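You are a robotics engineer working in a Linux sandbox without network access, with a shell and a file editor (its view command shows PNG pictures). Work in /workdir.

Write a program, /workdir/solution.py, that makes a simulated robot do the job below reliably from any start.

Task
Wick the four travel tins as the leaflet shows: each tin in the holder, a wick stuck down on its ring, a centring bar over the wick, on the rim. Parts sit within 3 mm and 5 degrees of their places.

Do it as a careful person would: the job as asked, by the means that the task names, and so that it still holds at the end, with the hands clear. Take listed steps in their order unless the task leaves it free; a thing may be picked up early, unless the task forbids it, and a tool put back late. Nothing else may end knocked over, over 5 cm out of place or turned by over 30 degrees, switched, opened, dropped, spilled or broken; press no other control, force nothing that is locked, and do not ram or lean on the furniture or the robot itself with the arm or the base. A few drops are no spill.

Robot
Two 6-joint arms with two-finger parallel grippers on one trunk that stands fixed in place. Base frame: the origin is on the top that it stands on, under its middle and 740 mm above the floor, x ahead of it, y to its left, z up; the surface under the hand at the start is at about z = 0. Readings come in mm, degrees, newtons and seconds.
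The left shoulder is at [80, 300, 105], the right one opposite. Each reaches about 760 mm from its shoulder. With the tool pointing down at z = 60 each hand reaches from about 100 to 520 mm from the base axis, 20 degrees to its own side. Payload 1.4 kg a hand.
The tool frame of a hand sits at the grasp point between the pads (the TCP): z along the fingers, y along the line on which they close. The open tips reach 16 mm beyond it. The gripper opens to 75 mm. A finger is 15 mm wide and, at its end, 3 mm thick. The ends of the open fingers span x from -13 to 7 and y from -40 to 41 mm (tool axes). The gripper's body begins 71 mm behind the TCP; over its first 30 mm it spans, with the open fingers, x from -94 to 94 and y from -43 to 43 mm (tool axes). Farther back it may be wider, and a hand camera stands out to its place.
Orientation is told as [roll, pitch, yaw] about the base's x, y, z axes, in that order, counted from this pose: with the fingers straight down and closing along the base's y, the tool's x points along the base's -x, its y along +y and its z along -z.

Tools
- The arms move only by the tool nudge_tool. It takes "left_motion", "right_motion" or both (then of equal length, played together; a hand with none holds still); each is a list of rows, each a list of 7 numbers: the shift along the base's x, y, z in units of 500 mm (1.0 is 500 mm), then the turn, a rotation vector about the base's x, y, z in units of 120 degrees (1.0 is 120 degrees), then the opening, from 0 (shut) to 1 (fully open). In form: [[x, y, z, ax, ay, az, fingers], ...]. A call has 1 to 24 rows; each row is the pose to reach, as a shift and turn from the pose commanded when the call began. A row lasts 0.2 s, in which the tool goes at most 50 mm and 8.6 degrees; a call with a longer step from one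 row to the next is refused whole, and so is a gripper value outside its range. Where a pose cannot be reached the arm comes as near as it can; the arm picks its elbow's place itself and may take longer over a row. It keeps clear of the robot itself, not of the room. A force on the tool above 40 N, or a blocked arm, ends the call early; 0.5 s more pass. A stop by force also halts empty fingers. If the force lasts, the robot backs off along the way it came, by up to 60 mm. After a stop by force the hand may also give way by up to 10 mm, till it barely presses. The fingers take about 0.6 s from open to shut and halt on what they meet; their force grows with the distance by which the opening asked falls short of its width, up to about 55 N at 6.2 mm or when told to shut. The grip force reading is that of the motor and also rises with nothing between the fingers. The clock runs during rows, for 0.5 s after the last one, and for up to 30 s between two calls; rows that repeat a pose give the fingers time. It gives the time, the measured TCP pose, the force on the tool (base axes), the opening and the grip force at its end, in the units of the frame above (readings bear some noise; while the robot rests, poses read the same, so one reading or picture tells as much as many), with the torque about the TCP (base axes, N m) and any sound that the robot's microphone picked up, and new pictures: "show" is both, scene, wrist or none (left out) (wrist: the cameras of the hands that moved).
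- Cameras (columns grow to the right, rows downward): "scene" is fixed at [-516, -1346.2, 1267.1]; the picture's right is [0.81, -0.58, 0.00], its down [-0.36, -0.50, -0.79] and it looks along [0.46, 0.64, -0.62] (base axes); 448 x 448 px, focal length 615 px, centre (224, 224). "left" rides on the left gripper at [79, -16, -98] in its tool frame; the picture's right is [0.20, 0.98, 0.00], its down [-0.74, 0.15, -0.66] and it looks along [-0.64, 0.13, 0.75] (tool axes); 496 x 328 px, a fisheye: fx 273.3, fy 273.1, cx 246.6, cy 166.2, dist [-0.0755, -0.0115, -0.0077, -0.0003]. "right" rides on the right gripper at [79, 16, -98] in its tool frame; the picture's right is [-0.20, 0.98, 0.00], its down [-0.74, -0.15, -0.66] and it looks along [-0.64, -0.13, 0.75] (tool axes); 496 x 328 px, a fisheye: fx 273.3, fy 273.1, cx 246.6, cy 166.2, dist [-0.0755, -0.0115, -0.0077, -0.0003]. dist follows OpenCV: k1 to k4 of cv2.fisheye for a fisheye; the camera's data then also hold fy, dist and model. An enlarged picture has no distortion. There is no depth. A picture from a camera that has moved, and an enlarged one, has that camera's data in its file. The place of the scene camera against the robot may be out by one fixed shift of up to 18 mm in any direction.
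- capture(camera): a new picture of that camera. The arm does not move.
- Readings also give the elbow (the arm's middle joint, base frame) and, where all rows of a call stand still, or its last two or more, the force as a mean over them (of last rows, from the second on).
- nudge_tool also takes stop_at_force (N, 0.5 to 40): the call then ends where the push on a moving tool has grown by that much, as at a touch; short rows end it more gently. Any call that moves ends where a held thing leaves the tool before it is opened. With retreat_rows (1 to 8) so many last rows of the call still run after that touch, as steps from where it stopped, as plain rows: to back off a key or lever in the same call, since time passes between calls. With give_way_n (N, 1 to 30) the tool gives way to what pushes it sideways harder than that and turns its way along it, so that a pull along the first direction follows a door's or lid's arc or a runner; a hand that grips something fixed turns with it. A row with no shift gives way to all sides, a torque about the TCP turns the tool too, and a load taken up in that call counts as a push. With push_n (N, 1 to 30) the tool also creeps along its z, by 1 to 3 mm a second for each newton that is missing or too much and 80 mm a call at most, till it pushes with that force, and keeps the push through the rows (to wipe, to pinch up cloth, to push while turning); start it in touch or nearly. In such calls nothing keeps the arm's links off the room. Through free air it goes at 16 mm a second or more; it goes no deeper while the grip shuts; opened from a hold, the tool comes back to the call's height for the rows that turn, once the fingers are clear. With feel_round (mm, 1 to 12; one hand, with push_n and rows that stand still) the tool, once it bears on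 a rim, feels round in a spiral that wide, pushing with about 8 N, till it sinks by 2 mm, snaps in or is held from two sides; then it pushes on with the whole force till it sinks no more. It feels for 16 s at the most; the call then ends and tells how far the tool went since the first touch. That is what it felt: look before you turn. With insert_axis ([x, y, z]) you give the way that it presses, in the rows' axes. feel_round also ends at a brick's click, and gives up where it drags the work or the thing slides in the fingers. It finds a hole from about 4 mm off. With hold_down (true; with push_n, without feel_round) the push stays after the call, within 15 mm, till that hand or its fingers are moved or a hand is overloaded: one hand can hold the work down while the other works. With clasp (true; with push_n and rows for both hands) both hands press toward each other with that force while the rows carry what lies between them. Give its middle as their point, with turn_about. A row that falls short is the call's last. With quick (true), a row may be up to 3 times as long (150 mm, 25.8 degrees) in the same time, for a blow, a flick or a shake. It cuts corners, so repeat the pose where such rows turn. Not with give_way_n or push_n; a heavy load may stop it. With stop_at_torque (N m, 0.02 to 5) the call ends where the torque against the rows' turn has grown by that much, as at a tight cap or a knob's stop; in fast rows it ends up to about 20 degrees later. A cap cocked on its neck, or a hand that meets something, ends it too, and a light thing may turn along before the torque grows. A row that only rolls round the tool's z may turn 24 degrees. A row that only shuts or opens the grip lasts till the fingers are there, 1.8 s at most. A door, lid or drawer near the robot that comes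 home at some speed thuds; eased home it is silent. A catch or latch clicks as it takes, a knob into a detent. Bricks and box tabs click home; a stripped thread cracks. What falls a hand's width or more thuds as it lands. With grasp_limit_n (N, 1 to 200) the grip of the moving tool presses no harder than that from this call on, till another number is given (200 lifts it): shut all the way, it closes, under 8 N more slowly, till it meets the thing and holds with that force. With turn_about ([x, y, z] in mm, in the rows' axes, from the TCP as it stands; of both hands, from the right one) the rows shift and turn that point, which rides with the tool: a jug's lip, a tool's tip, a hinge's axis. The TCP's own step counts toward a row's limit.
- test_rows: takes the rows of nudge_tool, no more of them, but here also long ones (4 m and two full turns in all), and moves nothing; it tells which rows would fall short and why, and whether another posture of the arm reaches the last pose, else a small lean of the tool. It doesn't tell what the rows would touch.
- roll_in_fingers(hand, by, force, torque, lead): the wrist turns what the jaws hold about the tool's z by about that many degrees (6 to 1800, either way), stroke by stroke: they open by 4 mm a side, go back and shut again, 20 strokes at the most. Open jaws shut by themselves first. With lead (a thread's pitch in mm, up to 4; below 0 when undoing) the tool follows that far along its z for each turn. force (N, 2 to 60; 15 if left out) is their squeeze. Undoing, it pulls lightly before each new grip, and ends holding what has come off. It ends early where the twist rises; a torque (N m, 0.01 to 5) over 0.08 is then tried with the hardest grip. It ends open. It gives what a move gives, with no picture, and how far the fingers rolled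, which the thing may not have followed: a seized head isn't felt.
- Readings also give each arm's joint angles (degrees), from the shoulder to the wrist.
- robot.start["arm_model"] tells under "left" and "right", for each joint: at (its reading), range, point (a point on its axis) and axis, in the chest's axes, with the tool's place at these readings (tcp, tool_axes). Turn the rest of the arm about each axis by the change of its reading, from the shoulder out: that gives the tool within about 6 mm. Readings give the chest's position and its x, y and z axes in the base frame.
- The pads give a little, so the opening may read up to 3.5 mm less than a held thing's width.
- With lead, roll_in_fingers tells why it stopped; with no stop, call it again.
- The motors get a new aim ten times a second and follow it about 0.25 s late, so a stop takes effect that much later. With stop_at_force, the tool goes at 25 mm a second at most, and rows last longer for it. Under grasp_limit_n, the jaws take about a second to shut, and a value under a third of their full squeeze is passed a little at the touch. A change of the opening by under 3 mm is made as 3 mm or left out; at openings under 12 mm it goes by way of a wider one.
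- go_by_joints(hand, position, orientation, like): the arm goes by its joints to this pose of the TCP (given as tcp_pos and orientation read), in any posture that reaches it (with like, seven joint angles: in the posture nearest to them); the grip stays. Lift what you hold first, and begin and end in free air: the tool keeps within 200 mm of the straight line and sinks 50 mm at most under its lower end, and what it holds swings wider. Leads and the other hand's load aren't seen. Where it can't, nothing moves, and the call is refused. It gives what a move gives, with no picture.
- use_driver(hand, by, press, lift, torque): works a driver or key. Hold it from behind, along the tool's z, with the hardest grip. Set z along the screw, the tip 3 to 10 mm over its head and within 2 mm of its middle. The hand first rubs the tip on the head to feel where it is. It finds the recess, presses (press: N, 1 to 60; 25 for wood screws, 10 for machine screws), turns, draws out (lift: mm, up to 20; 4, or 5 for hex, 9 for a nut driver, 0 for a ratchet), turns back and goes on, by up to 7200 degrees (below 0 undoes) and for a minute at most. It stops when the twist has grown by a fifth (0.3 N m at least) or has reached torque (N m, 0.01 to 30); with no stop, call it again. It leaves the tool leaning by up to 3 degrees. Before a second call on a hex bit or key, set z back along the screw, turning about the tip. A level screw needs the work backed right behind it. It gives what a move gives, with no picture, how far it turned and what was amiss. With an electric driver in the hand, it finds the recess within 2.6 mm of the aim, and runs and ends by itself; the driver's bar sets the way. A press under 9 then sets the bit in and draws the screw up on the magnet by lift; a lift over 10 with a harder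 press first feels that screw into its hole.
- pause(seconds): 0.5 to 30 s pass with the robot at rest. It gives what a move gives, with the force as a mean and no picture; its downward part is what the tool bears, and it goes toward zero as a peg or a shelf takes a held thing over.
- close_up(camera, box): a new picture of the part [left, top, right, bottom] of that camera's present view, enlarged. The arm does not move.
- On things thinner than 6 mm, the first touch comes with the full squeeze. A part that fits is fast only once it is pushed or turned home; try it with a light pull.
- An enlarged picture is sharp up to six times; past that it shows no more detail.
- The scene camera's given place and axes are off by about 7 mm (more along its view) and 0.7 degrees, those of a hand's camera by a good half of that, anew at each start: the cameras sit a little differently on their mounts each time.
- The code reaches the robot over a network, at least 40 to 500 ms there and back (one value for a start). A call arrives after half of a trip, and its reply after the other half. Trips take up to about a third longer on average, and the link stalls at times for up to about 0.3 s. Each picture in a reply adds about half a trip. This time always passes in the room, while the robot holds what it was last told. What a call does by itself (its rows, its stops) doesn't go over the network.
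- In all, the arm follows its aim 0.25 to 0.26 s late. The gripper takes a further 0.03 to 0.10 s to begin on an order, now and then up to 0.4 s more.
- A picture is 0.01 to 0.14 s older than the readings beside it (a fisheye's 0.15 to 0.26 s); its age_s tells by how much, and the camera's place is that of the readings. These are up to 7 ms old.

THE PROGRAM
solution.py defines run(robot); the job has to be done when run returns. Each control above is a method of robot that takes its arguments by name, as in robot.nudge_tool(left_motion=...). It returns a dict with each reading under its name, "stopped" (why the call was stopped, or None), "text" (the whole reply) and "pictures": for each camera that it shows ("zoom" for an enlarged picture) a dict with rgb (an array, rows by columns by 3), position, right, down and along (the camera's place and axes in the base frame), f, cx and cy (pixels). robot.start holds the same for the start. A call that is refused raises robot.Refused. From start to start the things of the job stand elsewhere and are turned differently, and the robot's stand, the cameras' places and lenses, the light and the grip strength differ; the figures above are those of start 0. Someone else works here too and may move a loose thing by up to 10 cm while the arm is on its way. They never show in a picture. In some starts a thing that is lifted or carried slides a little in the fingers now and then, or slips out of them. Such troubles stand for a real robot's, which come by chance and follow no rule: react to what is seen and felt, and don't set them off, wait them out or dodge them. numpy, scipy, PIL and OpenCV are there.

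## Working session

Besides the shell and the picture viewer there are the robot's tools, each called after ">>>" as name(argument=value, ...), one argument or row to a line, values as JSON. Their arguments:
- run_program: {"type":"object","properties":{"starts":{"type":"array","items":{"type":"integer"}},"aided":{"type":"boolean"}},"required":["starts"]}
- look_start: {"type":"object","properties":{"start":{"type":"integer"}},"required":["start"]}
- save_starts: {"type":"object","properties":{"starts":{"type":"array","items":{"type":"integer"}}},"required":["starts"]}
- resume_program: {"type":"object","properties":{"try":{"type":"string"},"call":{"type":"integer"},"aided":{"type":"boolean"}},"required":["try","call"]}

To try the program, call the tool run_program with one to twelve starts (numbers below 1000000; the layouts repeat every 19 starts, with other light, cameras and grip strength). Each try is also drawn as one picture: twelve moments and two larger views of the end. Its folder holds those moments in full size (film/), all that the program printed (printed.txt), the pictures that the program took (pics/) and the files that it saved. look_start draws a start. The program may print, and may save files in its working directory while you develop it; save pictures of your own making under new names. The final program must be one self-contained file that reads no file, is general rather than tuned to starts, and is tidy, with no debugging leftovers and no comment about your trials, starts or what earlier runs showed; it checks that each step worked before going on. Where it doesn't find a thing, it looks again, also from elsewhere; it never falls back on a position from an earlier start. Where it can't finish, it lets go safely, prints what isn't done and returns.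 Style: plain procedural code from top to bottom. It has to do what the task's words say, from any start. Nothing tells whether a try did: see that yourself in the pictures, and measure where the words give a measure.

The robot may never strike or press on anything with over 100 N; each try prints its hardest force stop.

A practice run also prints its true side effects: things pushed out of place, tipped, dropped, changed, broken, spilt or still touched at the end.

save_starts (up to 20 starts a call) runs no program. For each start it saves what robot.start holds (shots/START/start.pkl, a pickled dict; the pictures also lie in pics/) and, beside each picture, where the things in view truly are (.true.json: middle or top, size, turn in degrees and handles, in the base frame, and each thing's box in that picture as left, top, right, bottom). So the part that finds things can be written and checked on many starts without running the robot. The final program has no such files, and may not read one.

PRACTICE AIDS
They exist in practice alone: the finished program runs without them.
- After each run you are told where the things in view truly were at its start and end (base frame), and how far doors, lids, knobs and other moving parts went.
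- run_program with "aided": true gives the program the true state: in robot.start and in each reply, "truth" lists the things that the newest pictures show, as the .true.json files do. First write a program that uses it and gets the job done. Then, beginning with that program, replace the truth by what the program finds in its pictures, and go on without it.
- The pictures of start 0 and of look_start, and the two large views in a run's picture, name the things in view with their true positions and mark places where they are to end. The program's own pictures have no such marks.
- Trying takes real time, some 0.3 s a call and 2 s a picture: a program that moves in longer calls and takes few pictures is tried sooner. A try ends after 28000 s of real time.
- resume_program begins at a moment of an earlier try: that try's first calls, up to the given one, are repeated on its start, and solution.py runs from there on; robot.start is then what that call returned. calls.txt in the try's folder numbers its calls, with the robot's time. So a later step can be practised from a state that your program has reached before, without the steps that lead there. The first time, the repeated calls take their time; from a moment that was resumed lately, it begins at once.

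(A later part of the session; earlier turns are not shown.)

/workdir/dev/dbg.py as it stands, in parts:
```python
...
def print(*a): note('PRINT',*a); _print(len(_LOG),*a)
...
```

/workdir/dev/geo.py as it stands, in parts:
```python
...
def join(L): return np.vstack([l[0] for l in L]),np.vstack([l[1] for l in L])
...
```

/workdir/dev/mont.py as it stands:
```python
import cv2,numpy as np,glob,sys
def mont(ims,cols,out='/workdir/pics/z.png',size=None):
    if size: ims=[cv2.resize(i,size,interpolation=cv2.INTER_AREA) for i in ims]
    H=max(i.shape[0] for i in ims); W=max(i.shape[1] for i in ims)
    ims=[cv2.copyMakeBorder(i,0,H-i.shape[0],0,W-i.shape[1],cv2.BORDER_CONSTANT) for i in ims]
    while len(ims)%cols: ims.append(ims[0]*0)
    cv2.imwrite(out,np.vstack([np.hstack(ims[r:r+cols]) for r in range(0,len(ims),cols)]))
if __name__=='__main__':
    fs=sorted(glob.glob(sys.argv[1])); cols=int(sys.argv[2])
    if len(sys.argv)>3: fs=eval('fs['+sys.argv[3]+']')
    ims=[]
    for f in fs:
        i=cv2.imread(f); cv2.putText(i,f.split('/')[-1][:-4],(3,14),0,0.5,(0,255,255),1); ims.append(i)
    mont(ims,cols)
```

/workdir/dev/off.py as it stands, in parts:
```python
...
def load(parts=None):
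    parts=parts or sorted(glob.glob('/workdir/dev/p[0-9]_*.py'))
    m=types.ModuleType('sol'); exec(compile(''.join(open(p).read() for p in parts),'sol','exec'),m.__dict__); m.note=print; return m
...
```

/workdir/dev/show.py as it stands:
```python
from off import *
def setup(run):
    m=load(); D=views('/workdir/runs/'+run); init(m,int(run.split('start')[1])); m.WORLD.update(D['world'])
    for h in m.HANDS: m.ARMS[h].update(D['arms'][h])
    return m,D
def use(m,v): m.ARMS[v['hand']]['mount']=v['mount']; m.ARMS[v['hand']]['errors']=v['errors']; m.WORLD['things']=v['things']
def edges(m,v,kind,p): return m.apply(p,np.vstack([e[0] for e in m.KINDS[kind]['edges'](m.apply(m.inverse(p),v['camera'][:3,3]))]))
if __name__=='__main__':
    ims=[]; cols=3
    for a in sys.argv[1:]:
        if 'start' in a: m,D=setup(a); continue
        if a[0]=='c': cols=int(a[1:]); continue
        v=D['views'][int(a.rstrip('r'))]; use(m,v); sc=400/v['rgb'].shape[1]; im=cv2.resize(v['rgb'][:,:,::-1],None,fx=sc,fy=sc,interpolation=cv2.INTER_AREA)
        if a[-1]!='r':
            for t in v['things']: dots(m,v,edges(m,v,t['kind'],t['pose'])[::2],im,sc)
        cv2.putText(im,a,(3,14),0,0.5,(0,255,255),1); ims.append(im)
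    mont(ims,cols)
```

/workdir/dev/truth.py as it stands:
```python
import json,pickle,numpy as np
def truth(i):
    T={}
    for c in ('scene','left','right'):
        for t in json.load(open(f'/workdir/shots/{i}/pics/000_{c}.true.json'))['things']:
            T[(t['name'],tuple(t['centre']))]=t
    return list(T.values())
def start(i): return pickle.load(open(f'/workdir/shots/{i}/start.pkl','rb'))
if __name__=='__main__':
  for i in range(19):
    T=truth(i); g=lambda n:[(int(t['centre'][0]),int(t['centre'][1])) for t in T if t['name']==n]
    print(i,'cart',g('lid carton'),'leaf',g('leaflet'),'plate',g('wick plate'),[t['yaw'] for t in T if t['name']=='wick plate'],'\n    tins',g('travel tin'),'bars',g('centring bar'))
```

```bash
cd /workdir/runs; ls; ls 015_start26; cat 015_start26/printed.txt | head -30; awk '$1>=118 && $1<=165' 015_start26/notes.txt | cut -c1-200
```

```text
002_start4
003_start4
004_start4
005_start4
006_start1
006_start10
006_start4
007_start4
008_start4
009_start4
010_start4
011_start4
012_start1
012_start10
012_start12
012_start13
012_start15
012_start17
012_start6
012_start8
013_start1
013_start10
013_start4
014_start1
014_start10
014_start4
015_start19
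015_start21
015_start22
015_start24
015_start25
015_start26
015_start28
015_start30
calls.txt
film
film.png
log.pkl
notes.txt
pics
printed.txt
solution.py
130 Trying again: the tin slipped out of the fingers.
clock 485.2 calls 384 views 110 cpu 57
120 v42 t164 size_up 0.98 [ 4.8  6.8  6.7  0.8 -0.2  0. ]
123 v43 t167 size_up 0.83 [-2.5 -4.5 -5.2 -0.3  0.9  0. ]
128 v44 t174 holder [-0.5  0.4 -0.1  0.   0.   0.1]
129 v45 t174 held 0.85 [ 0.1 -0.3  1.3  0.2 -0.1 -2. ]
129 v45 t174 aim 52 [0.6 1.6 1.2 0.5 0.  0. ]
130 v45 t177 PRINT Trying again: the tin slipped out of the fingers.
142 v49 t191 PLAN tin left [406. 156.] 330 17 [ 320. -125.] 2
146 v50 t200 size_up 0.90 [ 1.7 -0.5 -0.9  0.1  1.   0. ]
149 v51 t204 size_up 0.84 [ 0.9 -0.6 -0.9 -0.2  0.4 -0. ]
153 v52 t210 holder [ 0.8  0.4 -0.1  0.  -0.   0.1]
154 v53 t210 held 0.79 [-0.2  0.7 -0.4 -0.1  0.1  0.8]
154 v53 t210 aim 52 [-1.5  1.1  0.6 -0.3  0.3 -0. ]
156 v54 t213 holder [ 0.8 -0.3  0.1 -0.  -0.   0.1]
157 v55 t213 held 0.82 [-0.1  0.   0.1 -0.  -0.1  0.1]
157 v55 t213 aim 17 [-0.2 -1.3  1.1 -0.1  0.2 -0. ]
161 v55 t216 crept [ 0.3  0.3  6.9  0.1 -0.1  0.4]
162 v55 t218 lower True [ 0.7  0.3  1.3 -0.  -0.  -0.1] [-0.3, 1.1, -0.4]
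```

```bash
cd /workdir/dev; cat off.py | head -40; python3 - <<'E'
import pickle
D=pickle.load(open('../runs/015_start26/log.pkl','rb'))
for i in range(122,143):
    n,a,r=D['log'][i]
    print(i+1,n,{k:(len(v) if 'motion' in k else v) for k,v in a.items()}, r.get('stopped'), r.get('left_tcp_pos'),r.get('left_opening'),r.get('right_tcp_pos'),r.get('right_opening'))
    if r.get('truth') : print('    ',[(t.get('name'),t.get('middle') or t.get('top'),t.get('turn')) for t in r['truth'] if 'tin' in t.get('name','')])
print(D['log'][129][2]['text'])
E
python3 show.py 015_start26 45 46 47 48 49 50
```

```text
"""offline helpers"""
import sys,pickle,types,glob,time,numpy as np,cv2
from truth import start,truth
from mont import mont
from scipy.ndimage import gaussian_filter
def load(parts=None):
    parts=parts or sorted(glob.glob('/workdir/dev/p[0-9]_*.py'))
    m=types.ModuleType('sol'); exec(compile(''.join(open(p).read() for p in parts),'sol','exec'),m.__dict__); m.note=print; return m
def init(m,S):
    st=start(S%19); m.WORLD.clear(); m.WORLD.update(robot=types.SimpleNamespace(start=st),now=st,things=[],plate=m.frame([0,0,-1000]))
    for h in m.HANDS: m.set_up_arm(h)
def views(path):
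    D=pickle.load(open(path+'/log.pkl','rb'))
    for v in D['views']:
        if v['rgb'].ndim<3: v['rgb']=cv2.imdecode(v['rgb'],1)
        v['image']=gaussian_filter(v['rgb'].astype(np.float32),(.6,.6,0)); v.pop('classes',None)
    return D
def dots(m,view,P,im=None,sc=1.5,col=(255,0,255)):
    if im is None: im=cv2.resize(view['rgb'][:,:,::-1],None,fx=sc,fy=sc,interpolation=cv2.INTER_CUBIC)
    for q in m.project(view,P):
        if np.all(np.abs(q)<3000): cv2.circle(im,(int((q[0]*sc-.5)*16),int((q[1]*sc-.5)*16)),14,col,-1,cv2.LINE_AA,4)
    return im
PAL=np.array([[60,130,40],[200,200,200],[60,170,210],[0,0,0],[0,0,0]],np.float32)
def paint(sh): return np.clip(sh[...,:5]@PAL+(1-sh[...,5:])*[90,0,60],0,255).astype(np.uint8)
np.set_printoptions(suppress=True,linewidth=200,precision=2)
123 close_up {'camera': 'right', 'box': [179, 59, 337, 217]} None None None None None
     [('travel tin', None, None), ('travel tin', None, None), ('travel tin', None, None), ('travel tin', None, None)]
124 nudge_tool {'right_motion': 1} None [180.8, 515.6, 181.2] 74.7 [412.2, 62.6, 36.4] 74.7
     [('travel tin', None, None), ('travel tin', None, None), ('travel tin', None, None), ('travel tin', None, None)]
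125 nudge_tool {'right_motion': 2, 'grasp_limit_n': 30} None [180.8, 515.6, 181.1] 74.7 [412.9, 62.7, 35.1] 56.7
     [('travel tin', None, None), ('travel tin', None, None), ('travel tin', None, None), ('travel tin', None, None)]
126 nudge_tool {'right_motion': 3} None [180.7, 515.6, 181.1] 74.7 [406.8, 55.3, 82.4] 56.7
     [('travel tin', None, None), ('travel tin', None, None), ('travel tin', None, None), ('travel tin', None, None)]
127 nudge_tool {'right_motion': 9} None [180.8, 515.6, 181.2] 74.7 [318.9, -216.4, 92.1] 56.7
     [('travel tin', None, None), ('travel tin', None, None), ('travel tin', None, None), ('travel tin', None, None)]
128 capture {'camera': 'right'} None None None None None
     [('travel tin', None, None), ('travel tin', None, None), ('travel tin', None, None), ('travel tin', None, None)]
129 close_up {'camera': 'right', 'box': [184, 61, 329, 207]} None None None None None
     [('travel tin', None, None), ('travel tin', None, None), ('travel tin', None, None), ('travel tin', None, None)]
130 nudge_tool {'right_motion': 2, 'stop_at_force': 8} stopped in row 2 (right hand): the held thing left the tool; the commanded pose is now the measured one [180.9, 515.6, 181.1] 74.7 [319.2, -213.9, 64.2] 39.0
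     [('travel tin', None, None), ('travel tin', None, None), ('travel tin', None, None), ('travel tin', None, None)]
131 nudge_tool {'right_motion': 2} None [180.9, 515.6, 181.1] 74.7 [319.0, -214.3, 64.5] 69.0
     [('travel tin', None, None), ('travel tin', None, None), ('travel tin', None, None), ('travel tin', None, None)]
132 nudge_tool {'right_motion': 2} None [180.9, 515.6, 181.1] 74.7 [319.0, -214.4, 64.5] 75.0
     [('travel tin', None, None), ('travel tin', None, None), ('travel tin', None, None), ('travel tin', None, None)]
133 nudge_tool {'right_motion': 2} None [180.9, 515.6, 181.1] 74.7 [318.5, -214.6, 104.9] 75.0
     [('travel tin', None, None), ('travel tin', None, None), ('travel tin', None, None), ('travel tin', None, None)]
134 nudge_tool {'right_motion': 5} None [180.9, 515.5, 181.1] 74.7 [278.4, -302.6, 170.8] 75.0
     [('travel tin', None, None), ('travel tin', None, None), ('travel tin', None, None), ('travel tin', None, None)]
135 capture {'camera': 'right'} None None None None None
     [('travel tin', None, None), ('travel tin', None, None), ('travel tin', None, None), ('travel tin', None, None)]
136 nudge_tool {'right_motion': 5} None [180.9, 515.6, 181.1] 74.7 [249.2, -189.6, 170.7] 75.0
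     [('travel tin', None, None), ('travel tin', None, None), ('travel tin', None, None), ('travel tin', None, None)]
137 capture {'camera': 'right'} None None None None None
     [('travel tin', None, None), ('travel tin', None, None), ('travel tin', None, None), ('travel tin', None, None)]
138 nudge_tool {'right_motion': 6} None [180.9, 515.6, 181.1] 74.7 [189.3, -115.4, 168.5] 75.0
     [('travel tin', None, None), ('travel tin', None, None), ('travel tin', None, None), ('travel tin', None, None)]
139 capture {'camera': 'right'} None None None None None
     [('travel tin', None, None), ('travel tin', None, None), ('travel tin', None, None), ('travel tin', None, None)]
140 nudge_tool {'right_motion': 14} None [180.9, 515.6, 181.1] 74.7 [226.5, -126.6, 169.1] 75.0
     [('travel tin', None, None), ('travel tin', None, None), ('travel tin', None, None), ('travel tin', None, None)]
141 nudge_tool {'right_motion': 2} None [180.9, 515.6, 181.1] 74.7 [236.4, -129.2, 171.9] 75.0
     [('travel tin', None, None), ('travel tin', None, None), ('travel tin', None, None), ('travel tin', None, None)]
142 capture {'camera': 'right'} None None None None None
     [('travel tin', None, None), ('travel tin', None, None), ('travel tin', None, None), ('travel tin', None, None)]
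143 nudge_tool {'right_motion': 14} None [180.9, 515.6, 181.1] 74.7 [185.9, -520.4, 179.8] 75.0
     [('travel tin', None, None), ('travel tin', None, None), ('travel tin', None, None), ('travel tin', None, None)]
clock: 176.8
left_tcp_pos: [180.9, 515.6, 181.1]
left_orientation: [0.5, -6.2, 60.7]
left_wrist_force: [0.1, 0.2, 0.0]
left_ft_torque: [-0.02, -0.03, -0.02]
left_opening: 74.7
left_finger_force: 0.2
left_joint angles: [-60.4, -0.3, 0.0, 91.3, 82.7, 90.6, 0.3]
left_elbow: [69.0, 316.0, 368.9]
right_tcp_pos: [319.2, -213.9, 64.2]
right_orientation: [-0.9, -15.5, 31.3]
right_wrist_force: [-0.4, -0.2, 0.4]
right_ft_torque: [-0.03, 0.04, -0.01]
right_opening: 39.0
right_finger_force: 0.0
right_joint angles: [18.8, -2.9, 0.0, 120.7, 46.9, 87.5, -12.1]
right_elbow: [66.1, -298.0, 369.2]
right joints allow a turn about the tool's z of: [140.0, -110.0]
chest position: [0.2, 0.1, 105.0]
chest axes: [[1.0, 0.0, 0.0], [0.0, 1.0, 0.0], [0.0, 0.0, 1.0]]
stopped in row 2 (right hand): the held thing left the tool; the commanded pose is now the measured one
```

View /workdir/pics/z.png

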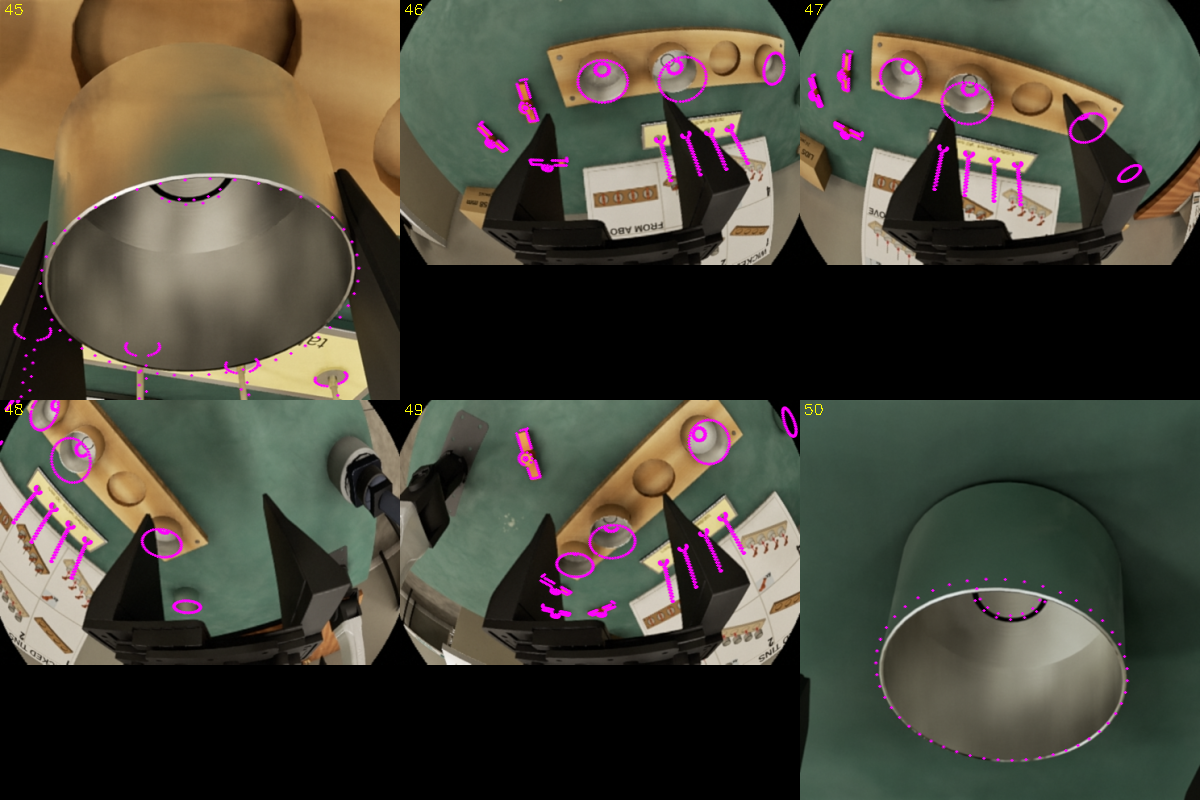

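```bash
cd /workdir/dev; awk '$1>=162 && $1<=215' ../runs/015_start26/notes.txt | cut -c1-200; python3 - <<'E'
import pickle
D=pickle.load(open('../runs/015_start26/log.pkl','rb'))
print(D['log'][134][2]['truth'][0])
for i in (128,134,136,160,175,190):
    r=D['log'][i][2]
    print(i+1,[(t.get('name'),{k:v for k,v in t.items() if k in('centre','position','middle','pos','turn_deg','tilt','upright')}) for t in r['truth'] if 'tin' in t.get('name','')])
E
```

```text
162 v55 t218 lower True [ 0.7  0.3  1.3 -0.  -0.  -0.1] [-0.3, 1.1, -0.4]
166 v57 t220 sits 0.98 [1.9 1.  0.6] 0.93 0
166 v57 t220 PLAN tin right [ 325.2 -215.5] 30 11 [ 320. -215.] 1
171 v58 t232 size_up 0.93 [ -5.1   0.1 -10.1  -0.2   0.5   0. ]
174 v59 t236 size_up 0.83 [  0.6   1.2 -10.9  -0.1   0.6   0. ]
178 v60 t241 holder [-0.2  1.   0.1  0.1  0.   0.2]
179 v61 t241 held 0.86 [ 0.9 -0.  -1.5 -0.   0.1  0.3]
179 v61 t241 aim 52 [-0.7  1.6 -1.7  0.1  0.  -0. ]
181 v62 t243 holder [-0.3  0.8  0.1  0.1  0.   0.1]
182 v63 t243 held 0.78 [ 0.1 -0.  -0.1  0.   0.  -0.3]
182 v63 t243 aim 17 [-0.8  0.5 -1.8  0.4  0.  -0. ]
186 v63 t247 crept [-0.4 -0.4  8.9 -0.3 -0.1  0.1]
187 v63 t248 lower True [-0.5 -0.6  8.8 -0.5 -0.1  0.2] [0.1, 0.0, -0.4]
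188 v63 t249 lower True [-0.8 -1.   8.6 -0.4 -0.2  0.1] [0.5, 0.7, 1.2]
190 v64 t250 holder [-0.2  1.   0.4  0.1 -0.   0.1]
191 v65 t250 held 0.35 [ 3.6 -2.3  1.7  0.9 -0.8 -8.5]
191 v65 t250 held 0.98 [ 1.5 -0.1  7.5  0.1  0.4 -0.4]
191 v65 t250 aim 17 [-1.  -1.3  8.6  0.6  0.1 -0. ]
193 v66 t252 holder [ 0.2 -0.4  0.   0.   0.  -0.1]
194 v67 t252 held 0.88 [-1.  -0.   1.6 -0.  -0.1  0.3]
194 v67 t252 aim 17 [-0.5 -3.1  1.5 -0.9 -0.3  0. ]
199 v67 t257 crept [ 0.1  0.3  8.7 -0.1 -0.2  0.3]
200 v67 t258 lower True [ 0.4  0.3 -0.4  0.3 -0.1 -0.1] [-1.4, 0.0, 0.0]
204 v69 t260 sits 0.92 [-0.1 -0.2  0.1] 0.50 0
204 v69 t260 PLAN wick right [468. -90.] 60 11 [ 320. -305.] 0
207 v70 t268 size_up 1.00 [ 0.9  1.4 -1.2 -0.3  0.8  1.3]
210 v71 t271 size_up 0.95 [ 0.8  0.5  0.  -0.3  0.5 -3.6]
{'name': 'travel tin', 'centre': [319.0, -310.0, 25.0], 'size': [58.0, 58.0, 38.0], 'yaw': 7.0, 'tilt': 0, 'foot_top_z': [6.0, 44.0]}
129 [('travel tin', {'centre': [319.0, -310.0, 25.0], 'tilt': 0}), ('travel tin', {'centre': [407.0, 151.0, 19.0], 'tilt': 0}), ('travel tin', {'centre': [319.0, -222.0, 75.0], 'tilt': 1}), ('travel tin', {'centre': [321.0, -40.0, 25.0], 'tilt': 0})]
135 [('travel tin', {'centre': [319.0, -310.0, 25.0], 'tilt': 0}), ('travel tin', {'centre': [407.0, 151.0, 19.0], 'tilt': 0}), ('travel tin', {'centre': [320.0, -220.0, 25.0], 'tilt': 0}), ('travel tin', {'centre': [321.0, -40.0, 25.0], 'tilt': 0})]
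137 [('travel tin', {'centre': [319.0, -310.0, 25.0], 'tilt': 0}), ('travel tin', {'centre': [407.0, 151.0, 19.0], 'tilt': 0}), ('travel tin', {'centre': [320.0, -220.0, 25.0], 'tilt': 0}), ('travel tin', {'centre': [321.0, -40.0, 25.0], 'tilt': 0})]
161 [('travel tin', {'centre': [319.0, -310.0, 25.0], 'tilt': 0}), ('travel tin', {'centre': [320.0, -129.0, 31.0], 'tilt': 1}), ('travel tin', {'centre': [320.0, -220.0, 25.0], 'tilt': 0}), ('travel tin', {'centre': [321.0, -40.0, 25.0], 'tilt': 0})]
176 [('travel tin', {'centre': [319.0, -310.0, 25.0], 'tilt': 0}), ('travel tin', {'centre': [321.0, -130.0, 25.0], 'tilt': 0}), ('travel tin', {'centre': [310.0, -225.0, 75.0], 'tilt': 0}), ('travel tin', {'centre': [321.0, -40.0, 25.0], 'tilt': 0})]
191 [('travel tin', {'centre': [319.0, -310.0, 25.0], 'tilt': 0}), ('travel tin', {'centre': [321.0, -130.0, 25.0], 'tilt': 0}), ('travel tin', {'centre': [321.0, -219.0, 33.0], 'tilt': 1}), ('travel tin', {'centre': [321.0, -40.0, 25.0], 'tilt': 0})]
```

```bash
cd /workdir/runs; for d in 013* 014* 015*; do echo "$d: $(grep -v '^clock' $d/printed.txt | tr '\n' '|')"; done; cd ../dev; cat truth.py; cat c11.py; python3 - <<'E'
import pickle
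D=pickle.load(open('../runs/015_start26/log.pkl','rb'))
for t in D['log'][134][2]['truth']: print(t)
E
```

```text
013_start1: 346 Trying again: the fingers did not get round the bar.|
013_start10: 110 Trying again: the tin is not between the fingers.|333 Trying again: the bar is not seen in its place.|
013_start4: 292 Trying again: the bar is not where it was.|328 Trying again: the bar is not between the fingers.|341 Trying again: the bar is not where it was.|357 Trying again: the bar is not between the fingers.|373 Trying again: the bar is not between the fingers.|386 Trying again: the bar is not where it was.|399 Trying again: the bar is not where it was.|415 Trying again: the bar is not between the fingers.|428 Trying again: the bar is not where it was.|441 Trying again: the bar is not where it was.|454 Trying again: the bar is not where it was.|467 Trying again: the bar is not where it was.|480 Trying again: the bar is not where it was.|
014_start1: one [-0.42 -0.04  0.58] [0.92 0.57 0.75] 2.1|steps [-0.11 -0.03  0.03] [0.29 0.3  0.59] 0.7|ramp [-0.16  0.11  0.44] [0.76 0.69 0.79] 1.9|slow [-0.09 -0.06  0.54] [1.08 0.32 1.42] 2.2|
014_start10: one [ 0.24  0.08 -0.2 ] [0.7  0.51 0.83] 2.1|steps [0.29 0.03 0.38] [0.59 0.47 0.52] 1.4|ramp [-0.27  0.06  0.25] [0.65 0.28 0.81] 1.5|slow [-0.52 -0.31  0.5 ] [0.81 0.9  0.76] 2.5|
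014_start4: one [0.12 0.15 0.23] [0.32 0.41 0.73] 1.1|steps [-0.23 -0.29 -0.1 ] [0.34 0.36 0.49] 1.2|ramp [ 0.13 -0.11  0.09] [0.24 0.47 0.64] 1.1|slow [-0.24 -0.15 -0.  ] [0.52 0.35 0.87] 1.2|
015_start19: 320 Trying again: the bar slipped out of the fingers.|336 Trying again: the bar is not where it was.|
015_start21: 69 Trying again: the tin is not between the fingers.|
015_start22: 65 Trying again: the tin is not where it was.|
015_start24: 
015_start25: 
015_start26: 130 Trying again: the tin slipped out of the fingers.|
015_start28: 
015_start30: 
import json,pickle,numpy as np
def truth(i):
    T={}
    for c in ('scene','left','right'):
        for t in json.load(open(f'/workdir/shots/{i}/pics/000_{c}.true.json'))['things']:
            T[(t['name'],tuple(t['centre']))]=t
    return list(T.values())
def start(i): return pickle.load(open(f'/workdir/shots/{i}/start.pkl','rb'))
if __name__=='__main__':
  for i in range(19):
    T=truth(i); g=lambda n:[(int(t['centre'][0]),int(t['centre'][1])) for t in T if t['name']==n]
    print(i,'cart',g('lid carton'),'leaf',g('leaflet'),'plate',g('wick plate'),[t['yaw'] for t in T if t['name']=='wick plate'],'\n    tins',g('travel tin'),'bars',g('centring bar'))
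from off import *
S={}
for run in sys.argv[1:]:
    D=pickle.load(open(run+'/log.pkl','rb')); st=int(run.split('start')[1]); hc={1:(320,-75),10:(220,125),13:(320,-275)}.get(st%19,(320,-175)); H=D['world']['holder']
    for r in D['recs']:
        if not r['truth'] or (r['tag']=='aim' and r['args'][0]>30): continue
        R=H[:3,:3]*np.sign(H[0,0]); R[2,2]=1; loc=lambda p:R.T@(p-H[:3,3])+[*hc,0]
        near=lambda nm,p:min([t for t in r['truth'] if nm in t['name']],key=lambda t:np.hypot(*(t['centre'][:2]-p[:2])),default=None)
        k=r['kind']; p=r['pose']; mid=loc(p[:3,3]+p[:3,2]*{'tin':19,'wick':45,'bar':11}[k]); pl=loc(r['place'][:3,3]); t=near({'wick':'tabbed'}.get(k,k),mid)
        if t is None or abs(pl[0]-hc[0])>10: continue
        if k=='tin': ref=np.array([hc[0],hc[1]+(np.round((pl[1]-hc[1])/90+.5)-.5)*90,6])
        else:
            tt=near('tin',pl)
            if tt is None: continue
            ref=np.r_[tt['centre'][:2],{'wick':10,'bar':38}[k]]
        e=(mid-pl)-(np.array(t['centre'])-ref)+[0,0,0.5*(k=='bar')*0]; d=(mid-loc(r['camera'][:3,3]))*[1,1,0]; d/=np.linalg.norm(d)
        S.setdefault((k,r['tag']),[]).append((e@d,np.cross(d,e)[2],e[2]))
        if np.hypot(*e[:2])>2.2: print(run[-7:],r['n'],r['v'],k,r['tag'],e)
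for k,v in sorted(S.items()): print(k,len(v),np.mean(v,0),np.std(v,0))
{'name': 'travel tin', 'centre': [319.0, -310.0, 25.0], 'size': [58.0, 58.0, 38.0], 'yaw': 7.0, 'tilt': 0, 'foot_top_z': [6.0, 44.0]}
{'name': 'tabbed wick', 'centre': [469.0, -95.0, 51.0], 'size': [15.0, 15.0, 90.0], 'yaw': 89.0, 'tilt': 0, 'foot_top_z': [6.0, 96.0]}
{'name': 'centring bar', 'centre': [487.0, -450.0, 11.0], 'size': [71.0, 18.0, 22.0], 'yaw': 77.0, 'tilt': 0, 'foot_top_z': [0.0, 22.0]}
{'name': 'travel tin', 'centre': [407.0, 151.0, 19.0], 'size': [58.0, 58.0, 38.0], 'yaw': 50.0, 'tilt': 0, 'foot_top_z': [0.0, 38.0]}
{'name': 'tabbed wick', 'centre': [468.0, -143.0, 51.0], 'size': [15.0, 15.0, 90.0], 'yaw': 89.0, 'tilt': 0, 'foot_top_z': [6.0, 96.0]}
{'name': 'centring bar', 'centre': [351.0, -430.0, 11.0], 'size': [71.0, 18.0, 22.0], 'yaw': 173.0, 'tilt': 0, 'foot_top_z': [0.0, 22.0]}
{'name': 'travel tin', 'centre': [320.0, -220.0, 25.0], 'size': [58.0, 58.0, 38.0], 'yaw': -7.0, 'tilt': 0, 'foot_top_z': [6.0, 44.0]}
{'name': 'tabbed wick', 'centre': [467.0, -191.0, 51.0], 'size': [15.0, 15.0, 90.0], 'yaw': 89.0, 'tilt': 0, 'foot_top_z': [6.0, 96.0]}
{'name': 'centring bar', 'centre': [405.0, -531.0, 11.0], 'size': [71.0, 18.0, 22.0], 'yaw': -165.0, 'tilt': 0, 'foot_top_z': [0.0, 22.0]}
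{'name': 'travel tin', 'centre': [321.0, -40.0, 25.0], 'size': [58.0, 58.0, 38.0], 'yaw': -21.0, 'tilt': 0, 'foot_top_z': [6.0, 44.0]}
{'name': 'tabbed wick', 'centre': [466.0, -239.0, 51.0], 'size': [15.0, 15.0, 90.0], 'yaw': 89.0, 'tilt': 0, 'foot_top_z': [6.0, 96.0]}
{'name': 'centring bar', 'centre': [171.0, -208.0, 11.0], 'size': [71.0, 18.0, 22.0], 'yaw': -42.0, 'tilt': 0, 'foot_top_z': [0.0, 22.0]}
{'name': 'wick plate', 'centre': [463.0, -167.0, 3.0], 'size': [200.0, 60.0, 6.0], 'yaw': -91.0, 'tilt': 0, 'foot_top_z': [0.0, 6.0]}
{'name': 'leaflet', 'centre': [619.0, -175.0, 133.0], 'size': [420.0, 193.0, 265.0], 'yaw': -90.0, 'tilt': 0, 'foot_top_z': [0.0, 265.0]}
```

View /workdir/runs/015_start26/film.png

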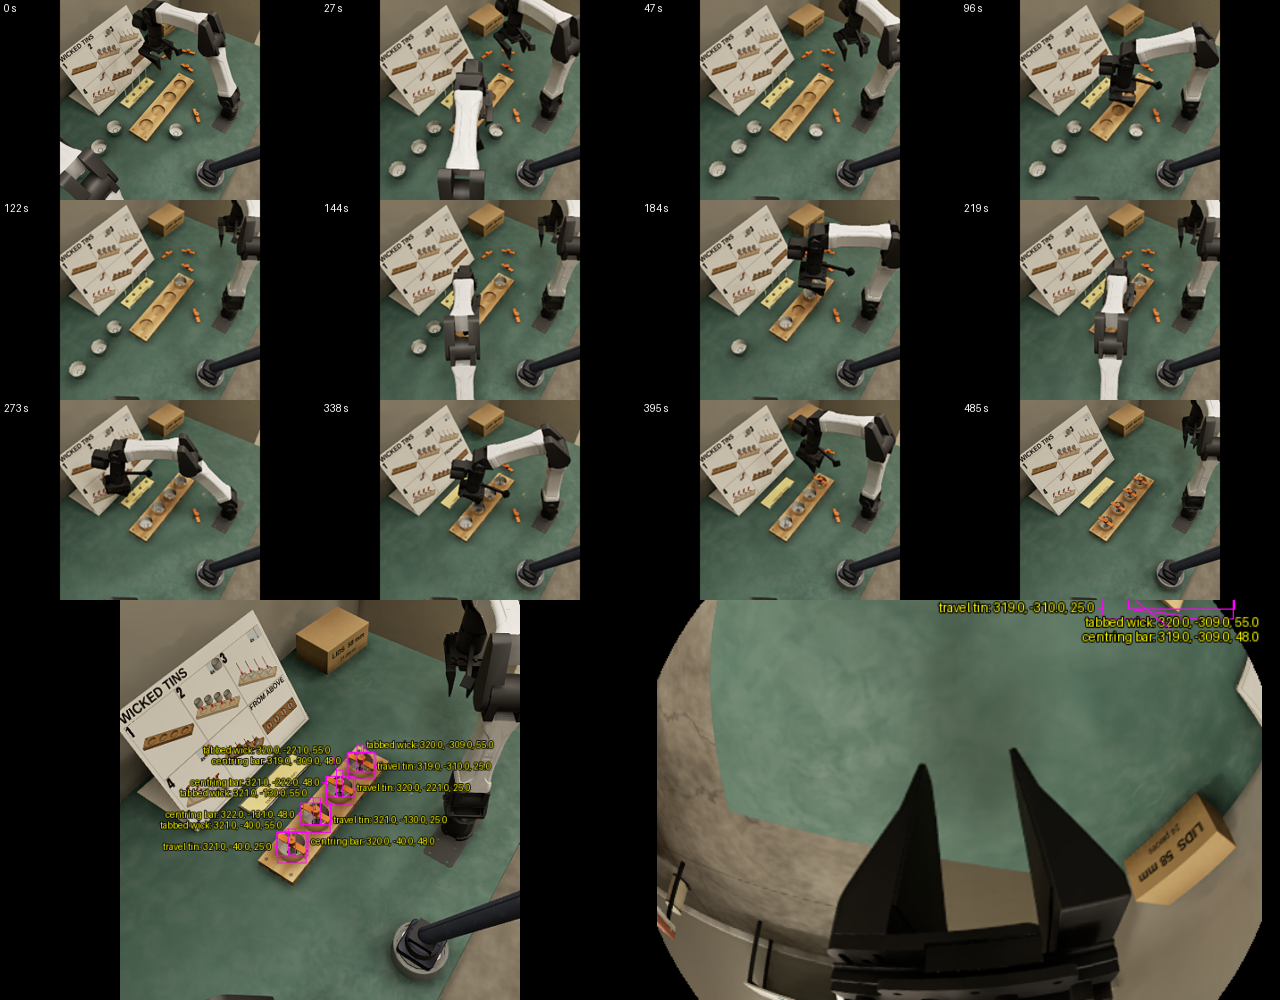

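```bash
cd /workdir/runs; python3 - <<'E'
import glob,re,collections
S=collections.defaultdict(list)
for f in sorted(glob.glob('015*/notes.txt')):
    kind=None; out=[]
    for l in open(f):
        w=l.split()
        if w[3]=='PLAN': kind=w[4]
        if w[3] in('tin','held','size_up','sits'): S[kind,w[3]].append(float(w[4]))
        if kind=='wick' and w[3] in('crept','lower'):
            v=re.findall(r'\[([^\]]*)\]',l)
            out.append(w[3][0]+(w[4][0] if w[3]=='lower' else '')+' %s'%v[0].split()[2]+(' F'+v[1].split(',')[2].strip() if len(v)>1 else ''))
        if w[3]=='TEXT': S['text',l.split('TEXT')[1][:110]].append(0)
    print(f[4:11],' | '.join(out))
for k,v in S.items(): print(k,len(v),sorted(v)[:5])
E
ls ../dev; grep -l "push_n" */solution.py
```

```text
start19 c -0.2 | lT -0.2 F1.3 | c -0.1 | lT -0.6 F1.8 | c 0.1 | lT -0.2 F2.1 | c 0.2 | lT -0.1 F2.8
start21 c -0.4 | lT -0.1 F-0.4 | c 0.4 | lT -0.6 F0.2 | c 0.1 | lT -0.3 F2.2 | c 0.5 | lT 0.5 F0.3
start22 c 0.6 | lT -0.9 F0.3 | c 0.3 | lT -1.6 F0.7 | c -0.5 | lT -0.8 F2.3 | c -0.9 | lT -1.6 F2.1
start24 c 1.7 | lT 0.3 F0.0 | c -0.4 | lT -0.6 F0.1 | c 0.3 | lT -1.1 F-0.1 | c 0.5 | lT -0.4 F1.7
start25 c -0.4 | lT -1.2 F1.5 | c 1.2 | lT -0.6 F0.1 | c -0.5 | lT -1. F1.4 | c 0.6 | lT -0.5 F0.5
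start26 c -0.1 | lT -0.5 F1.6 | c 0.3 | lT -0.9 F2.0 | c 0.3 | lT -0.2 F1.4 | c 0.4 | lT -0.5 F0.7
start28 c -0.5 | lT -0.6 F0.6 | c 0.3 | lT -0.6 F-0.4 | c 0.4 | lF -1.1 F7.3 | lT -1.1 F2.1 | c 0.1 | lT -0.1 F2.9
start30 c 0.2 | lT 0. F1.2 | c -0.2 | lT -0.8 F0.6 | c 0.7 | lT 0.5 F0.9 | c -0. | lT -0.3 F1.5
('tin', 'size_up') 69 [0.0, 0.0, 0.65, 0.77, 0.78]
('tin', 'held') 71 [0.35, 0.56, 0.68, 0.7, 0.77]
('tin', 'sits') 32 [0.87, 0.9, 0.91, 0.92, 0.93]
('wick', 'size_up') 64 [0.74, 0.9, 0.9, 0.91, 0.91]
('wick', 'held') 64 [0.85, 0.85, 0.87, 0.88, 0.88]
('wick', 'tin') 96 [0.77, 0.77, 0.79, 0.8, 0.81]
('wick', 'sits') 32 [0.74, 0.76, 0.78, 0.78, 0.78]
('bar', 'size_up') 67 [0.0, 0.78, 0.8, 0.81, 0.81]
('bar', 'held') 70 [0.54, 0.63, 0.65, 0.68, 0.69]
('bar', 'tin') 104 [0.68, 0.68, 0.71, 0.75, 0.75]
('bar', 'sits') 35 [0.74, 0.77, 0.82, 0.82, 0.82]
Tscene4.npy
build.sh
c1.py
c10.py
c11.py
c2.py
c3.py
c4.py
c5.py
c6.py
c7.py
c8.py
c9.py
cal.pkl
comp_10_left.npy
comp_10_right.npy
comp_1_left.npy
comp_1_right.npy
comp_4_left.npy
comp_4_right.npy
dbg.py
e1.py
e2.py
e3.py
explib.py
geo.py
kin.py
kinpart.py
m1.py
m2.py
m3.py
m4.py
m5.py
m6.py
m7.py
m8.py
m9.py
mont.py
off.py
old
p1_base.py
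p2_edges.py
p3_find.py
p4_measure.py
p5_plan.py
p6_steps.py
show.py
sub.py
truth.py
x0.py
x1.py
x2.py
008_start4/solution.py
```

```bash
cd /workdir/runs; for d in 008_start4 009_start4 010_start4; do echo "== $d"; cut -c1-170 $d/printed.txt | head -40; done; grep -n -B12 -A12 push_n 008_start4/solution.py | tail -50
```

```text
== 008_start4
cal [ 4.69  3.36  4.74  2.76  2.26 -4.7 ] 0.98
cal [ 0.88  1.72  0.38 -0.45  0.48 -0.2 ] 0.96
cal [ 0.64 -0.71 -0.04 -0.04  0.1  -0.15] 0.98
cal [-1.68  0.29 -0.63 -0.26  0.05  0.36] 0.93
cal [ 1.16  1.12  0.08 -0.01 -0.09 -0.08] 0.96
cal [ 0.44 -1.12  0.15 -0.02 -0.06 -0.02] 0.97
cal [ 1.27 -0.59  0.46 -0.08 -0.13 -0.26] 0.95
cal [-0.04 -0.14  0.24 -0.09 -0.02  0.02] 0.91
[-0.17  0.73 -0.6   2.44 -2.21  4.78  0.05 -0.    0.35  9.26 -7.34  0.63 -0.07 -0.06 -0.17 -2.37 -0.21 -0.7  -0.03 -0.15  0.18] True
19 above t 27.4 true [ 240.  -149.4   22.1] F [-0.4, -1.0, 0.5] op 0.0 36.6 None []
20 z18 t 28.3 true [ 239.7 -149.5   18.4] F [1.7, 1.8, 4.8] op 0.0 37.0 None []
21 z16 t 29.2 true [ 240.1 -150.    18.2] F [0.0, 0.1, 9.9] op 0.0 37.0 None []
22 z15 t 30.1 true [ 239.9 -150.    17.4] F [0.6, 2.2, 19.4] op 0.0 36.6 None []
23 z14 t 30.9 true [ 238.3 -151.1   16.4] F [1.2, 1.6, 25.1] op 0.0 36.8 None []
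24 z13 t 31.8 true [ 237.6 -152.    14.6] F [1.8, 2.0, 28.7] op 0.0 36.7 None []
25 z12 t 32.7 true [ 238.  -152.1   13.8] F [1.9, 1.0, 34.8] op 0.0 36.8 None []
26 z11 t 33.8 true [ 236.5 -153.    18. ] F [1.3, 0.3, 14.0] op 0.2 0.9 stopped in row 1 (right hand): the force on the tool passed its limit at 42 N (the readings are fr
27 z10 t 34.7 true [ 234.7 -154.8   14.7] F [0.8, 0.5, 26.4] op 0.2 0.7 None ['stops so far: 1, the hardest at 42 N']
32 over tin t 39.8 true [212.4 -38.   80.3] F [-0.2, 0.5, 0.7] op 75.0 0.0 None ['stops so far: 1, the hardest at 42 N']
34 at tin t 41.5 true [212.3 -36.3  30. ] F [-0.6, -1.5, 0.3] op 75.0 0.1 None ['stops so far: 1, the hardest at 42 N']
35 grip t 43.6 true [212.7 -36.3  29.6] F [0.2, -0.1, 0.1] op 56.5 26.6 None ['stops so far: 1, the hardest at 42 N']
36 lift t 44.9 true [212.8 -37.4  68.6] F [0.0, 0.1, -0.9] op 56.5 27.3 None ['stops so far: 1, the hardest at 42 N']
(' tin', [212.0, -38.0, 57.0], -78.0, 1)
38 over t 47.1 true [320.3 -39.7  71.9] F [-1.8, -2.0, -0.5] op 56.5 27.3 None ['stops so far: 1, the hardest at 42 N']
40 over (0, 0) t 49.3 true [319.9 -39.9  50.6] F [0.1, 0.1, -0.1] op 56.5 27.3 None ['stops so far: 1, the hardest at 42 N']
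(' tin', [320.0, -41.0, 42.0], -78.0, 0)
43 felt t 68.0 true [319.9 -40.7  32.6] F [-0.3, -0.8, 6.6] op 56.5 26.8 None ['the right tool went since the first touch: [-0.7, -0.8, -0.2]', 'stops so far: 1, the hard
(' tin', [320.0, -41.0, 25.0], -78.0, 0)
45 out t 69.5 true [320.8 -39.1  50.3] F [0.7, -0.8, -0.6] op 56.5 27.2 None ['stops so far: 1, the hardest at 42 N']
47 over (1, 0) t 71.2 true [321.3 -39.8  50.7] F [0.8, 0.8, 0.4] op 56.5 27.7 None ['stops so far: 1, the hardest at 42 N']
(' tin', [322.0, -41.0, 42.0], -78.0, 1)
50 felt t 90.0 true [319.8 -40.7  33.3] F [-0.6, 0.6, 5.7] op 56.5 27.6 None ['the right tool went since the first touch: [-0.7, -0.1, 0.2]', 'stops so far: 1, the hardes
(' tin', [320.0, -40.0, 26.0], -79.0, 1)
52 out t 91.5 true [317.7 -44.1  50.5] F [0.1, 0.1, -0.9] op 56.5 27.6 None ['stops so far: 1, the hardest at 42 N']
54 over (0, 1.5) t 93.3 true [319.7 -38.8  50.8] F [1.4, 1.4, -0.7] op 56.5 27.0 None ['stops so far: 1, the hardest at 42 N']
(' tin', [320.0, -40.0, 42.0], -79.0, 1)
57 felt t 112.1 true [320.3 -39.6  33. ] F [-1.0, 0.1, 7.8] op 56.5 27.0 None ['the right tool went since the first touch: [-0.4, -0.4, 0.1]', 'stops so far: 1, the harde
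(' tin', [320.0, -40.0, 26.0], -79.0, 2)
59 out t 113.6 true [320.3 -40.   49.4] F [-0.9, -0.7, -1.4] op 56.5 27.1 None ['stops so far: 1, the hardest at 42 N']
61 over (-1.5, 1.5) t 115.3 true [318.3 -38.5  50.8] F [0.3, -0.1, -0.3] op 56.5 27.2 None ['stops so far: 1, the hardest at 42 N']
== 009_start4
8 in t 13.2 true [319.7 -39.1  35.2] F [0.1, -0.4, 0.5] op 56.5 30.1 stopped in row 5 (right hand): the force on the tool changed by as much as was asked; the commanded p
([319.0, -40.0, 25.0], -78.0, 0, [6.0, 44.0])
19 at wick t 23.9 true [ 445.8 -116.2   74.6] F [0.8, -0.3, -0.5] op 24.0 0.0 None []
21 grip t 26.2 true [ 445.9 -115.2   76.5] F [1.1, 2.1, 1.7] op 1.5 30.3 None []
([446.0, -116.0, 51.0], 93.0, 0, [6.0, 96.0])
24 up t 27.6 true [ 446.4 -116.    78. ] F [-1.3, -0.4, -0.5] op 1.5 30.8 None []
25 up t 28.6 true [ 446.3 -116.7   80.3] F [-2.3, -1.2, -1.0] op 1.5 30.9 None []
26 up t 29.4 true [ 445.5 -116.1   83.4] F [-1.1, -0.2, -0.7] op 1.5 31.1 None []
27 up t 30.3 true [ 446.2 -115.9   88.8] F [-2.7, -1.9, -1.0] op 1.5 30.3 None []
28 up t 31.2 true [ 446.8 -115.4   95.1] F [-1.7, -1.6, -0.9] op 1.5 30.8 None []
([447.0, -116.0, 70.0], 92.0, 0, [25.0, 115.0])
33 over t 35.7 true [320.5 -39.2 122.5] F [1.7, 2.1, 0.6] op 1.5 30.5 None []
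([320.0, -39.0, 94.0], 91.0, 1, [49.0, 139.0])
37 low t 37.8 true [319.4 -40.5  86.5] F [0.4, 0.9, 0.6] op 1.5 30.3 None []
([319.0, -41.0, 58.0], 90.0, 1, [13.0, 103.0])
40 down t 39.1 true [319.4 -39.6  82.2] F [0.5, 0.5, 5.8] op 1.5 30.5 None []
41 down t 40.0 true [319.3 -40.1  81.5] F [1.1, -0.2, 13.9] op 1.5 30.6 None []
42 down t 40.9 true [319.9 -41.   80.5] F [-1.2, -0.7, 18.4] op 1.5 31.1 None []
43 down t 41.8 true [318.5 -41.   78.6] F [-1.1, -0.6, 25.7] op 1.5 30.9 None []
44 down t 42.6 true [318.7 -41.8  75.4] F [-0.8, -1.5, 27.4] op 1.5 30.4 None []
45 down t 43.5 true [318.9 -41.1  74.8] F [-0.8, -2.4, 28.0] op 1.5 30.6 None []
46 down t 44.4 true [319.  -41.6  74.2] F [-1.1, -2.7, 31.2] op 1.5 30.8 None []
([320.0, -40.0, 55.0], 90.0, 0, [9.0, 100.0])
49 pull t 45.7 true [319.5 -40.9  74.5] F [-1.9, -3.8, 27.5] op 1.5 30.7 None []
([321.0, -40.0, 55.0], 90.0, 0, [10.0, 100.0]) ([320.0, -39.0, 25.0], -79.0, 0, [6.0, 44.0])
52 pull t 47.0 true [320.7 -38.8  78.4] F [-2.6, -2.2, 26.4] op 1.5 30.9 None []
([321.0, -40.0, 54.0], 90.0, 1, [9.0, 99.0]) ([320.0, -39.0, 25.0], -79.0, 0, [6.0, 44.0])
55 pull t 48.4 true [320.8 -38.7  80. ] F [-1.1, -3.8, 21.3] op 1.5 30.4 None []
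([321.0, -40.0, 54.0], 89.0, 0, [9.0, 99.0]) ([320.0, -39.0, 25.0], -79.0, 0, [6.0, 44.0])
58 press t 50.4 true [320.1 -39.7  81. ] F [-1.4, -0.7, 13.6] op 1.5 30.5 stopped in row 4 (right hand): the force on the tool changed by as much as was asked; the comman
59 open t 51.7 true [319.1 -41.   75.8] F [-0.9, 0.4, 0.3] op 23.5 0.1 None []
([321.0, -40.0, 55.0], 89.0, 0, [10.0, 100.0])
== 010_start4
20 low t 31.0 true [320.1 -39.1  87.8] F [0.4, -0.6, -0.1] op 1.5 30.8  []
([319.0, -39.0, 60.0], 91.0, 0, [15.0, 105.0])
23 down 4 t 33.1 true [320.6 -38.9  83.8] F [-0.2, 0.8, -0.1] op 1.5 30.1  []
([320.0, -39.0, 61.0], 91.0, 0, [16.0, 106.0]) ([319.0, -40.0, 25.0], -78.0, 0, [6.0, 44.0])
29 down 5 t 37.2 true [320.9 -38.6  83. ] F [-0.5, -0.3, -0.2] op 1.5 30.3  []
([321.0, -39.0, 62.0], 90.0, 0, [17.0, 107.0]) ([319.0, -40.0, 25.0], -78.0, 0, [6.0, 44.0])
35 down 5.5 t 41.2 true [320.7 -39.5  82.8] F [0.1, 0.0, -0.3] op 1.5 31.0  []
([320.0, -39.0, 62.0], 90.0, 0, [17.0, 107.0]) ([319.0, -40.0, 25.0], -78.0, 0, [6.0, 44.0])
41 down 6 t 45.3 true [321.5 -38.6  82.6] F [0.4, 0.2, 0.5] op 1.5 30.8  []
([321.0, -38.0, 63.0], 89.0, 0, [18.0, 108.0]) ([319.0, -40.0, 25.0], -78.0, 0, [6.0, 44.0])
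47 down 7 t 49.3 true [321.1 -39.   82.3] F [-0.2, 0.9, 3.0] op 1.5 30.3  []
([321.0, -39.0, 62.0], 88.0, 0, [17.0, 107.0]) ([319.0, -40.0, 32.0], -79.0, 0, [13.0, 51.0])
52 press t 53.1 true [320.9 -39.6  83. ] F [-0.4, 0.8, 0.7] op 1.5 31.0 stopped in row 5 []
([320.0, -40.0, 55.0], 88.0, 0, [10.0, 100.0])
62 grip t 65.9 true [ 349.8 -420.9   20.3] F [0.5, -1.2, -0.4] op 17.0 26.9  []
([349.0, -421.0, 11.0], 179.0, 0, [0.0, 22.0])
66 near t 70.8 true [319.6 -60.  132.1] F [-2.4, -1.7, -0.7] op 17.0 28.5  []
([318.0, -60.0, 120.0], 180.0, 0, [110.0, 131.0])
70 over (0, 0) t 72.9 true [320.5 -39.  123.6] F [-1.5, -1.3, -1.2] op 17.0 28.6  []
([320.0, -40.0, 112.0], 179.0, 0, [101.0, 123.0]) ([320.0, -40.0, 55.0], 88.0, 0, [10.0, 100.0])
74 down t 75.9 true [318.9 -39.9  91. ] F [1.1, 1.6, -0.7] op 17.0 27.8  []
([318.0, -41.0, 79.0], 179.0, 1, [68.0, 90.0]) ([320.0, -40.0, 55.0], 88.0, 1, [10.0, 100.0]) ([319.0, -41.0, 25.0], -79.0, 0, [6.0, 44.0])
81 over (2, 0) t 80.2 true [321.8 -39.2 124.3] F [0.2, -1.0, -1.1] op 17.0 27.8  []
([321.0, -39.0, 113.0], 180.0, 0, [102.0, 123.0]) ([320.0, -40.0, 55.0], 88.0, 0, [10.0, 100.0])
84 down t 83.1 true [321.4 -39.3  90.5] F [0.9, 2.2, 1.0] op 17.0 28.1  []
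([320.0, -40.0, 78.0], 180.0, 1, [67.0, 89.0]) ([320.0, -40.0, 55.0], 88.0, 0, [10.0, 100.0]) ([319.0, -41.0, 25.0], -79.0, 0, [6.0, 44.0])
91 over (0, 3) t 87.5 true [319.3 -35.5 124.3] F [0.0, -0.7, -0.4] op 17.0 27.7  []
([319.0, -36.0, 112.0], 179.0, 1, [101.0, 123.0]) ([320.0, -40.0, 55.0], 88.0, 0, [10.0, 100.0])
94 down t 90.4 true [319.1 -35.6  92.1] F [0.7, 0.6, 0.0] op 17.0 28.0  []
([319.0, -37.0, 80.0], 180.0, 0, [69.0, 91.0]) ([320.0, -38.0, 55.0], 88.0, 2, [10.0, 100.0]) ([319.0, -41.0, 25.0], -79.0, 0, [6.0, 44.0])
101 over (-4, 0) t 94.5 true [315.8 -38.4 123.9] F [-0.4, -0.8, -0.2] op 17.0 28.1  []
([316.0, -39.0, 112.0], 180.0, 0, [101.0, 123.0]) ([320.0, -40.0, 55.0], 88.0, 0, [10.0, 100.0])
104 down t 97.2 true [315.6 -39.8  91.7] F [0.4, 0.7, 0.9] op 17.0 28.6  []
([315.0, -41.0, 80.0], 179.0, 0, [69.0, 91.0]) ([318.0, -40.0, 55.0], 88.0, 3, [10.0, 101.0]) ([319.0, -41.0, 25.0], -79.0, 0, [6.0, 44.0])
111 over (0, -5) t 101.7 true [319.7 -42.8 124.5] F [-0.8, -0.6, -0.5] op 17.0 28.0  []
([318.0, -42.0, 113.0], 180.0, 0, [102.0, 124.0]) ([320.0, -40.0, 55.0], 88.0, 0, [10.0, 100.0])
114 down t 104.6 true [318.8 -44.6  92.9] F [-0.5, 0.0, 0.0] op 17.0 28.2  []
([318.0, -45.0, 81.0], 180.0, 1, [70.0, 92.0]) ([320.0, -42.0, 55.0], 88.0, 4, [10.0, 101.0]) ([319.0, -41.0, 25.0], -79.0, 0, [6.0, 44.0])
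121 over (6, 0) t 108.7 true [325.7 -38.7 124.2] F [-1.0, -0.5, -1.0] op 17.0 28.0  []
([325.0, -39.0, 112.0], 179.0, 0, [101.0, 123.0]) ([320.0, -40.0, 55.0], 88.0, 0, [10.0, 100.0])
584-        move(h,tool_pose([240,-150,40],40,0)); move(h,tool_pose([240,-150,22],40,0)); say('above',h)
585-        for z in (18,16,15,14,13,12,11,10):
586-            move(h,tool_pose([240,-150,z],40,0)); say('z%d'%z,h)
587-        move(h,tool_pose([240,-150,90],40,0)); set_fingers(h,75)
588-        move(h,tool_pose([213,-37,80],45,0)); move(h,tool_pose([213,-37,80],45,0)); look_closer(h,cylinder([213,-37],32,0,38)); say('over tin',h)
589-        move(h,tool_pose([213,-37,31],45,0),step=15); look_closer(h,cylinder([213,-37],32,0,38)); say('at tin',h)
590-        set_fingers(h,0,grasp_limit_n=30); say('grip',h)
591-        move(h,tool_pose([213,-37,70],45,0),step=15); say('lift',h); print(things(h,'tin')[-1])
592-        move(h,tool_pose([320,-40,70],45,0),step=20); say('over',h)
593-        for off in ((0,0),(1,0),(0,1.5),(-1.5,1.5),(2,-2),(-3,-1)):
594-            p=np.array([320,-40,51])+[*off,0]
595-            move(h,tool_pose(p,45,0),step=10); move(h,tool_pose(p,45,0),step=20); say('over %s'%(off,),h); look_closer(h,cylinder([320,-40],40,16,58)); print(things(h,'tin')[-1])
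596:            stand(h,2,push_n=10,feel_round=4); say('felt',h); print(things(h,'tin')[-1])
597-            move(h,shifted(true_pose(h),[0,0,22]),step=8); say('out',h)
598-    finally: _save()
```

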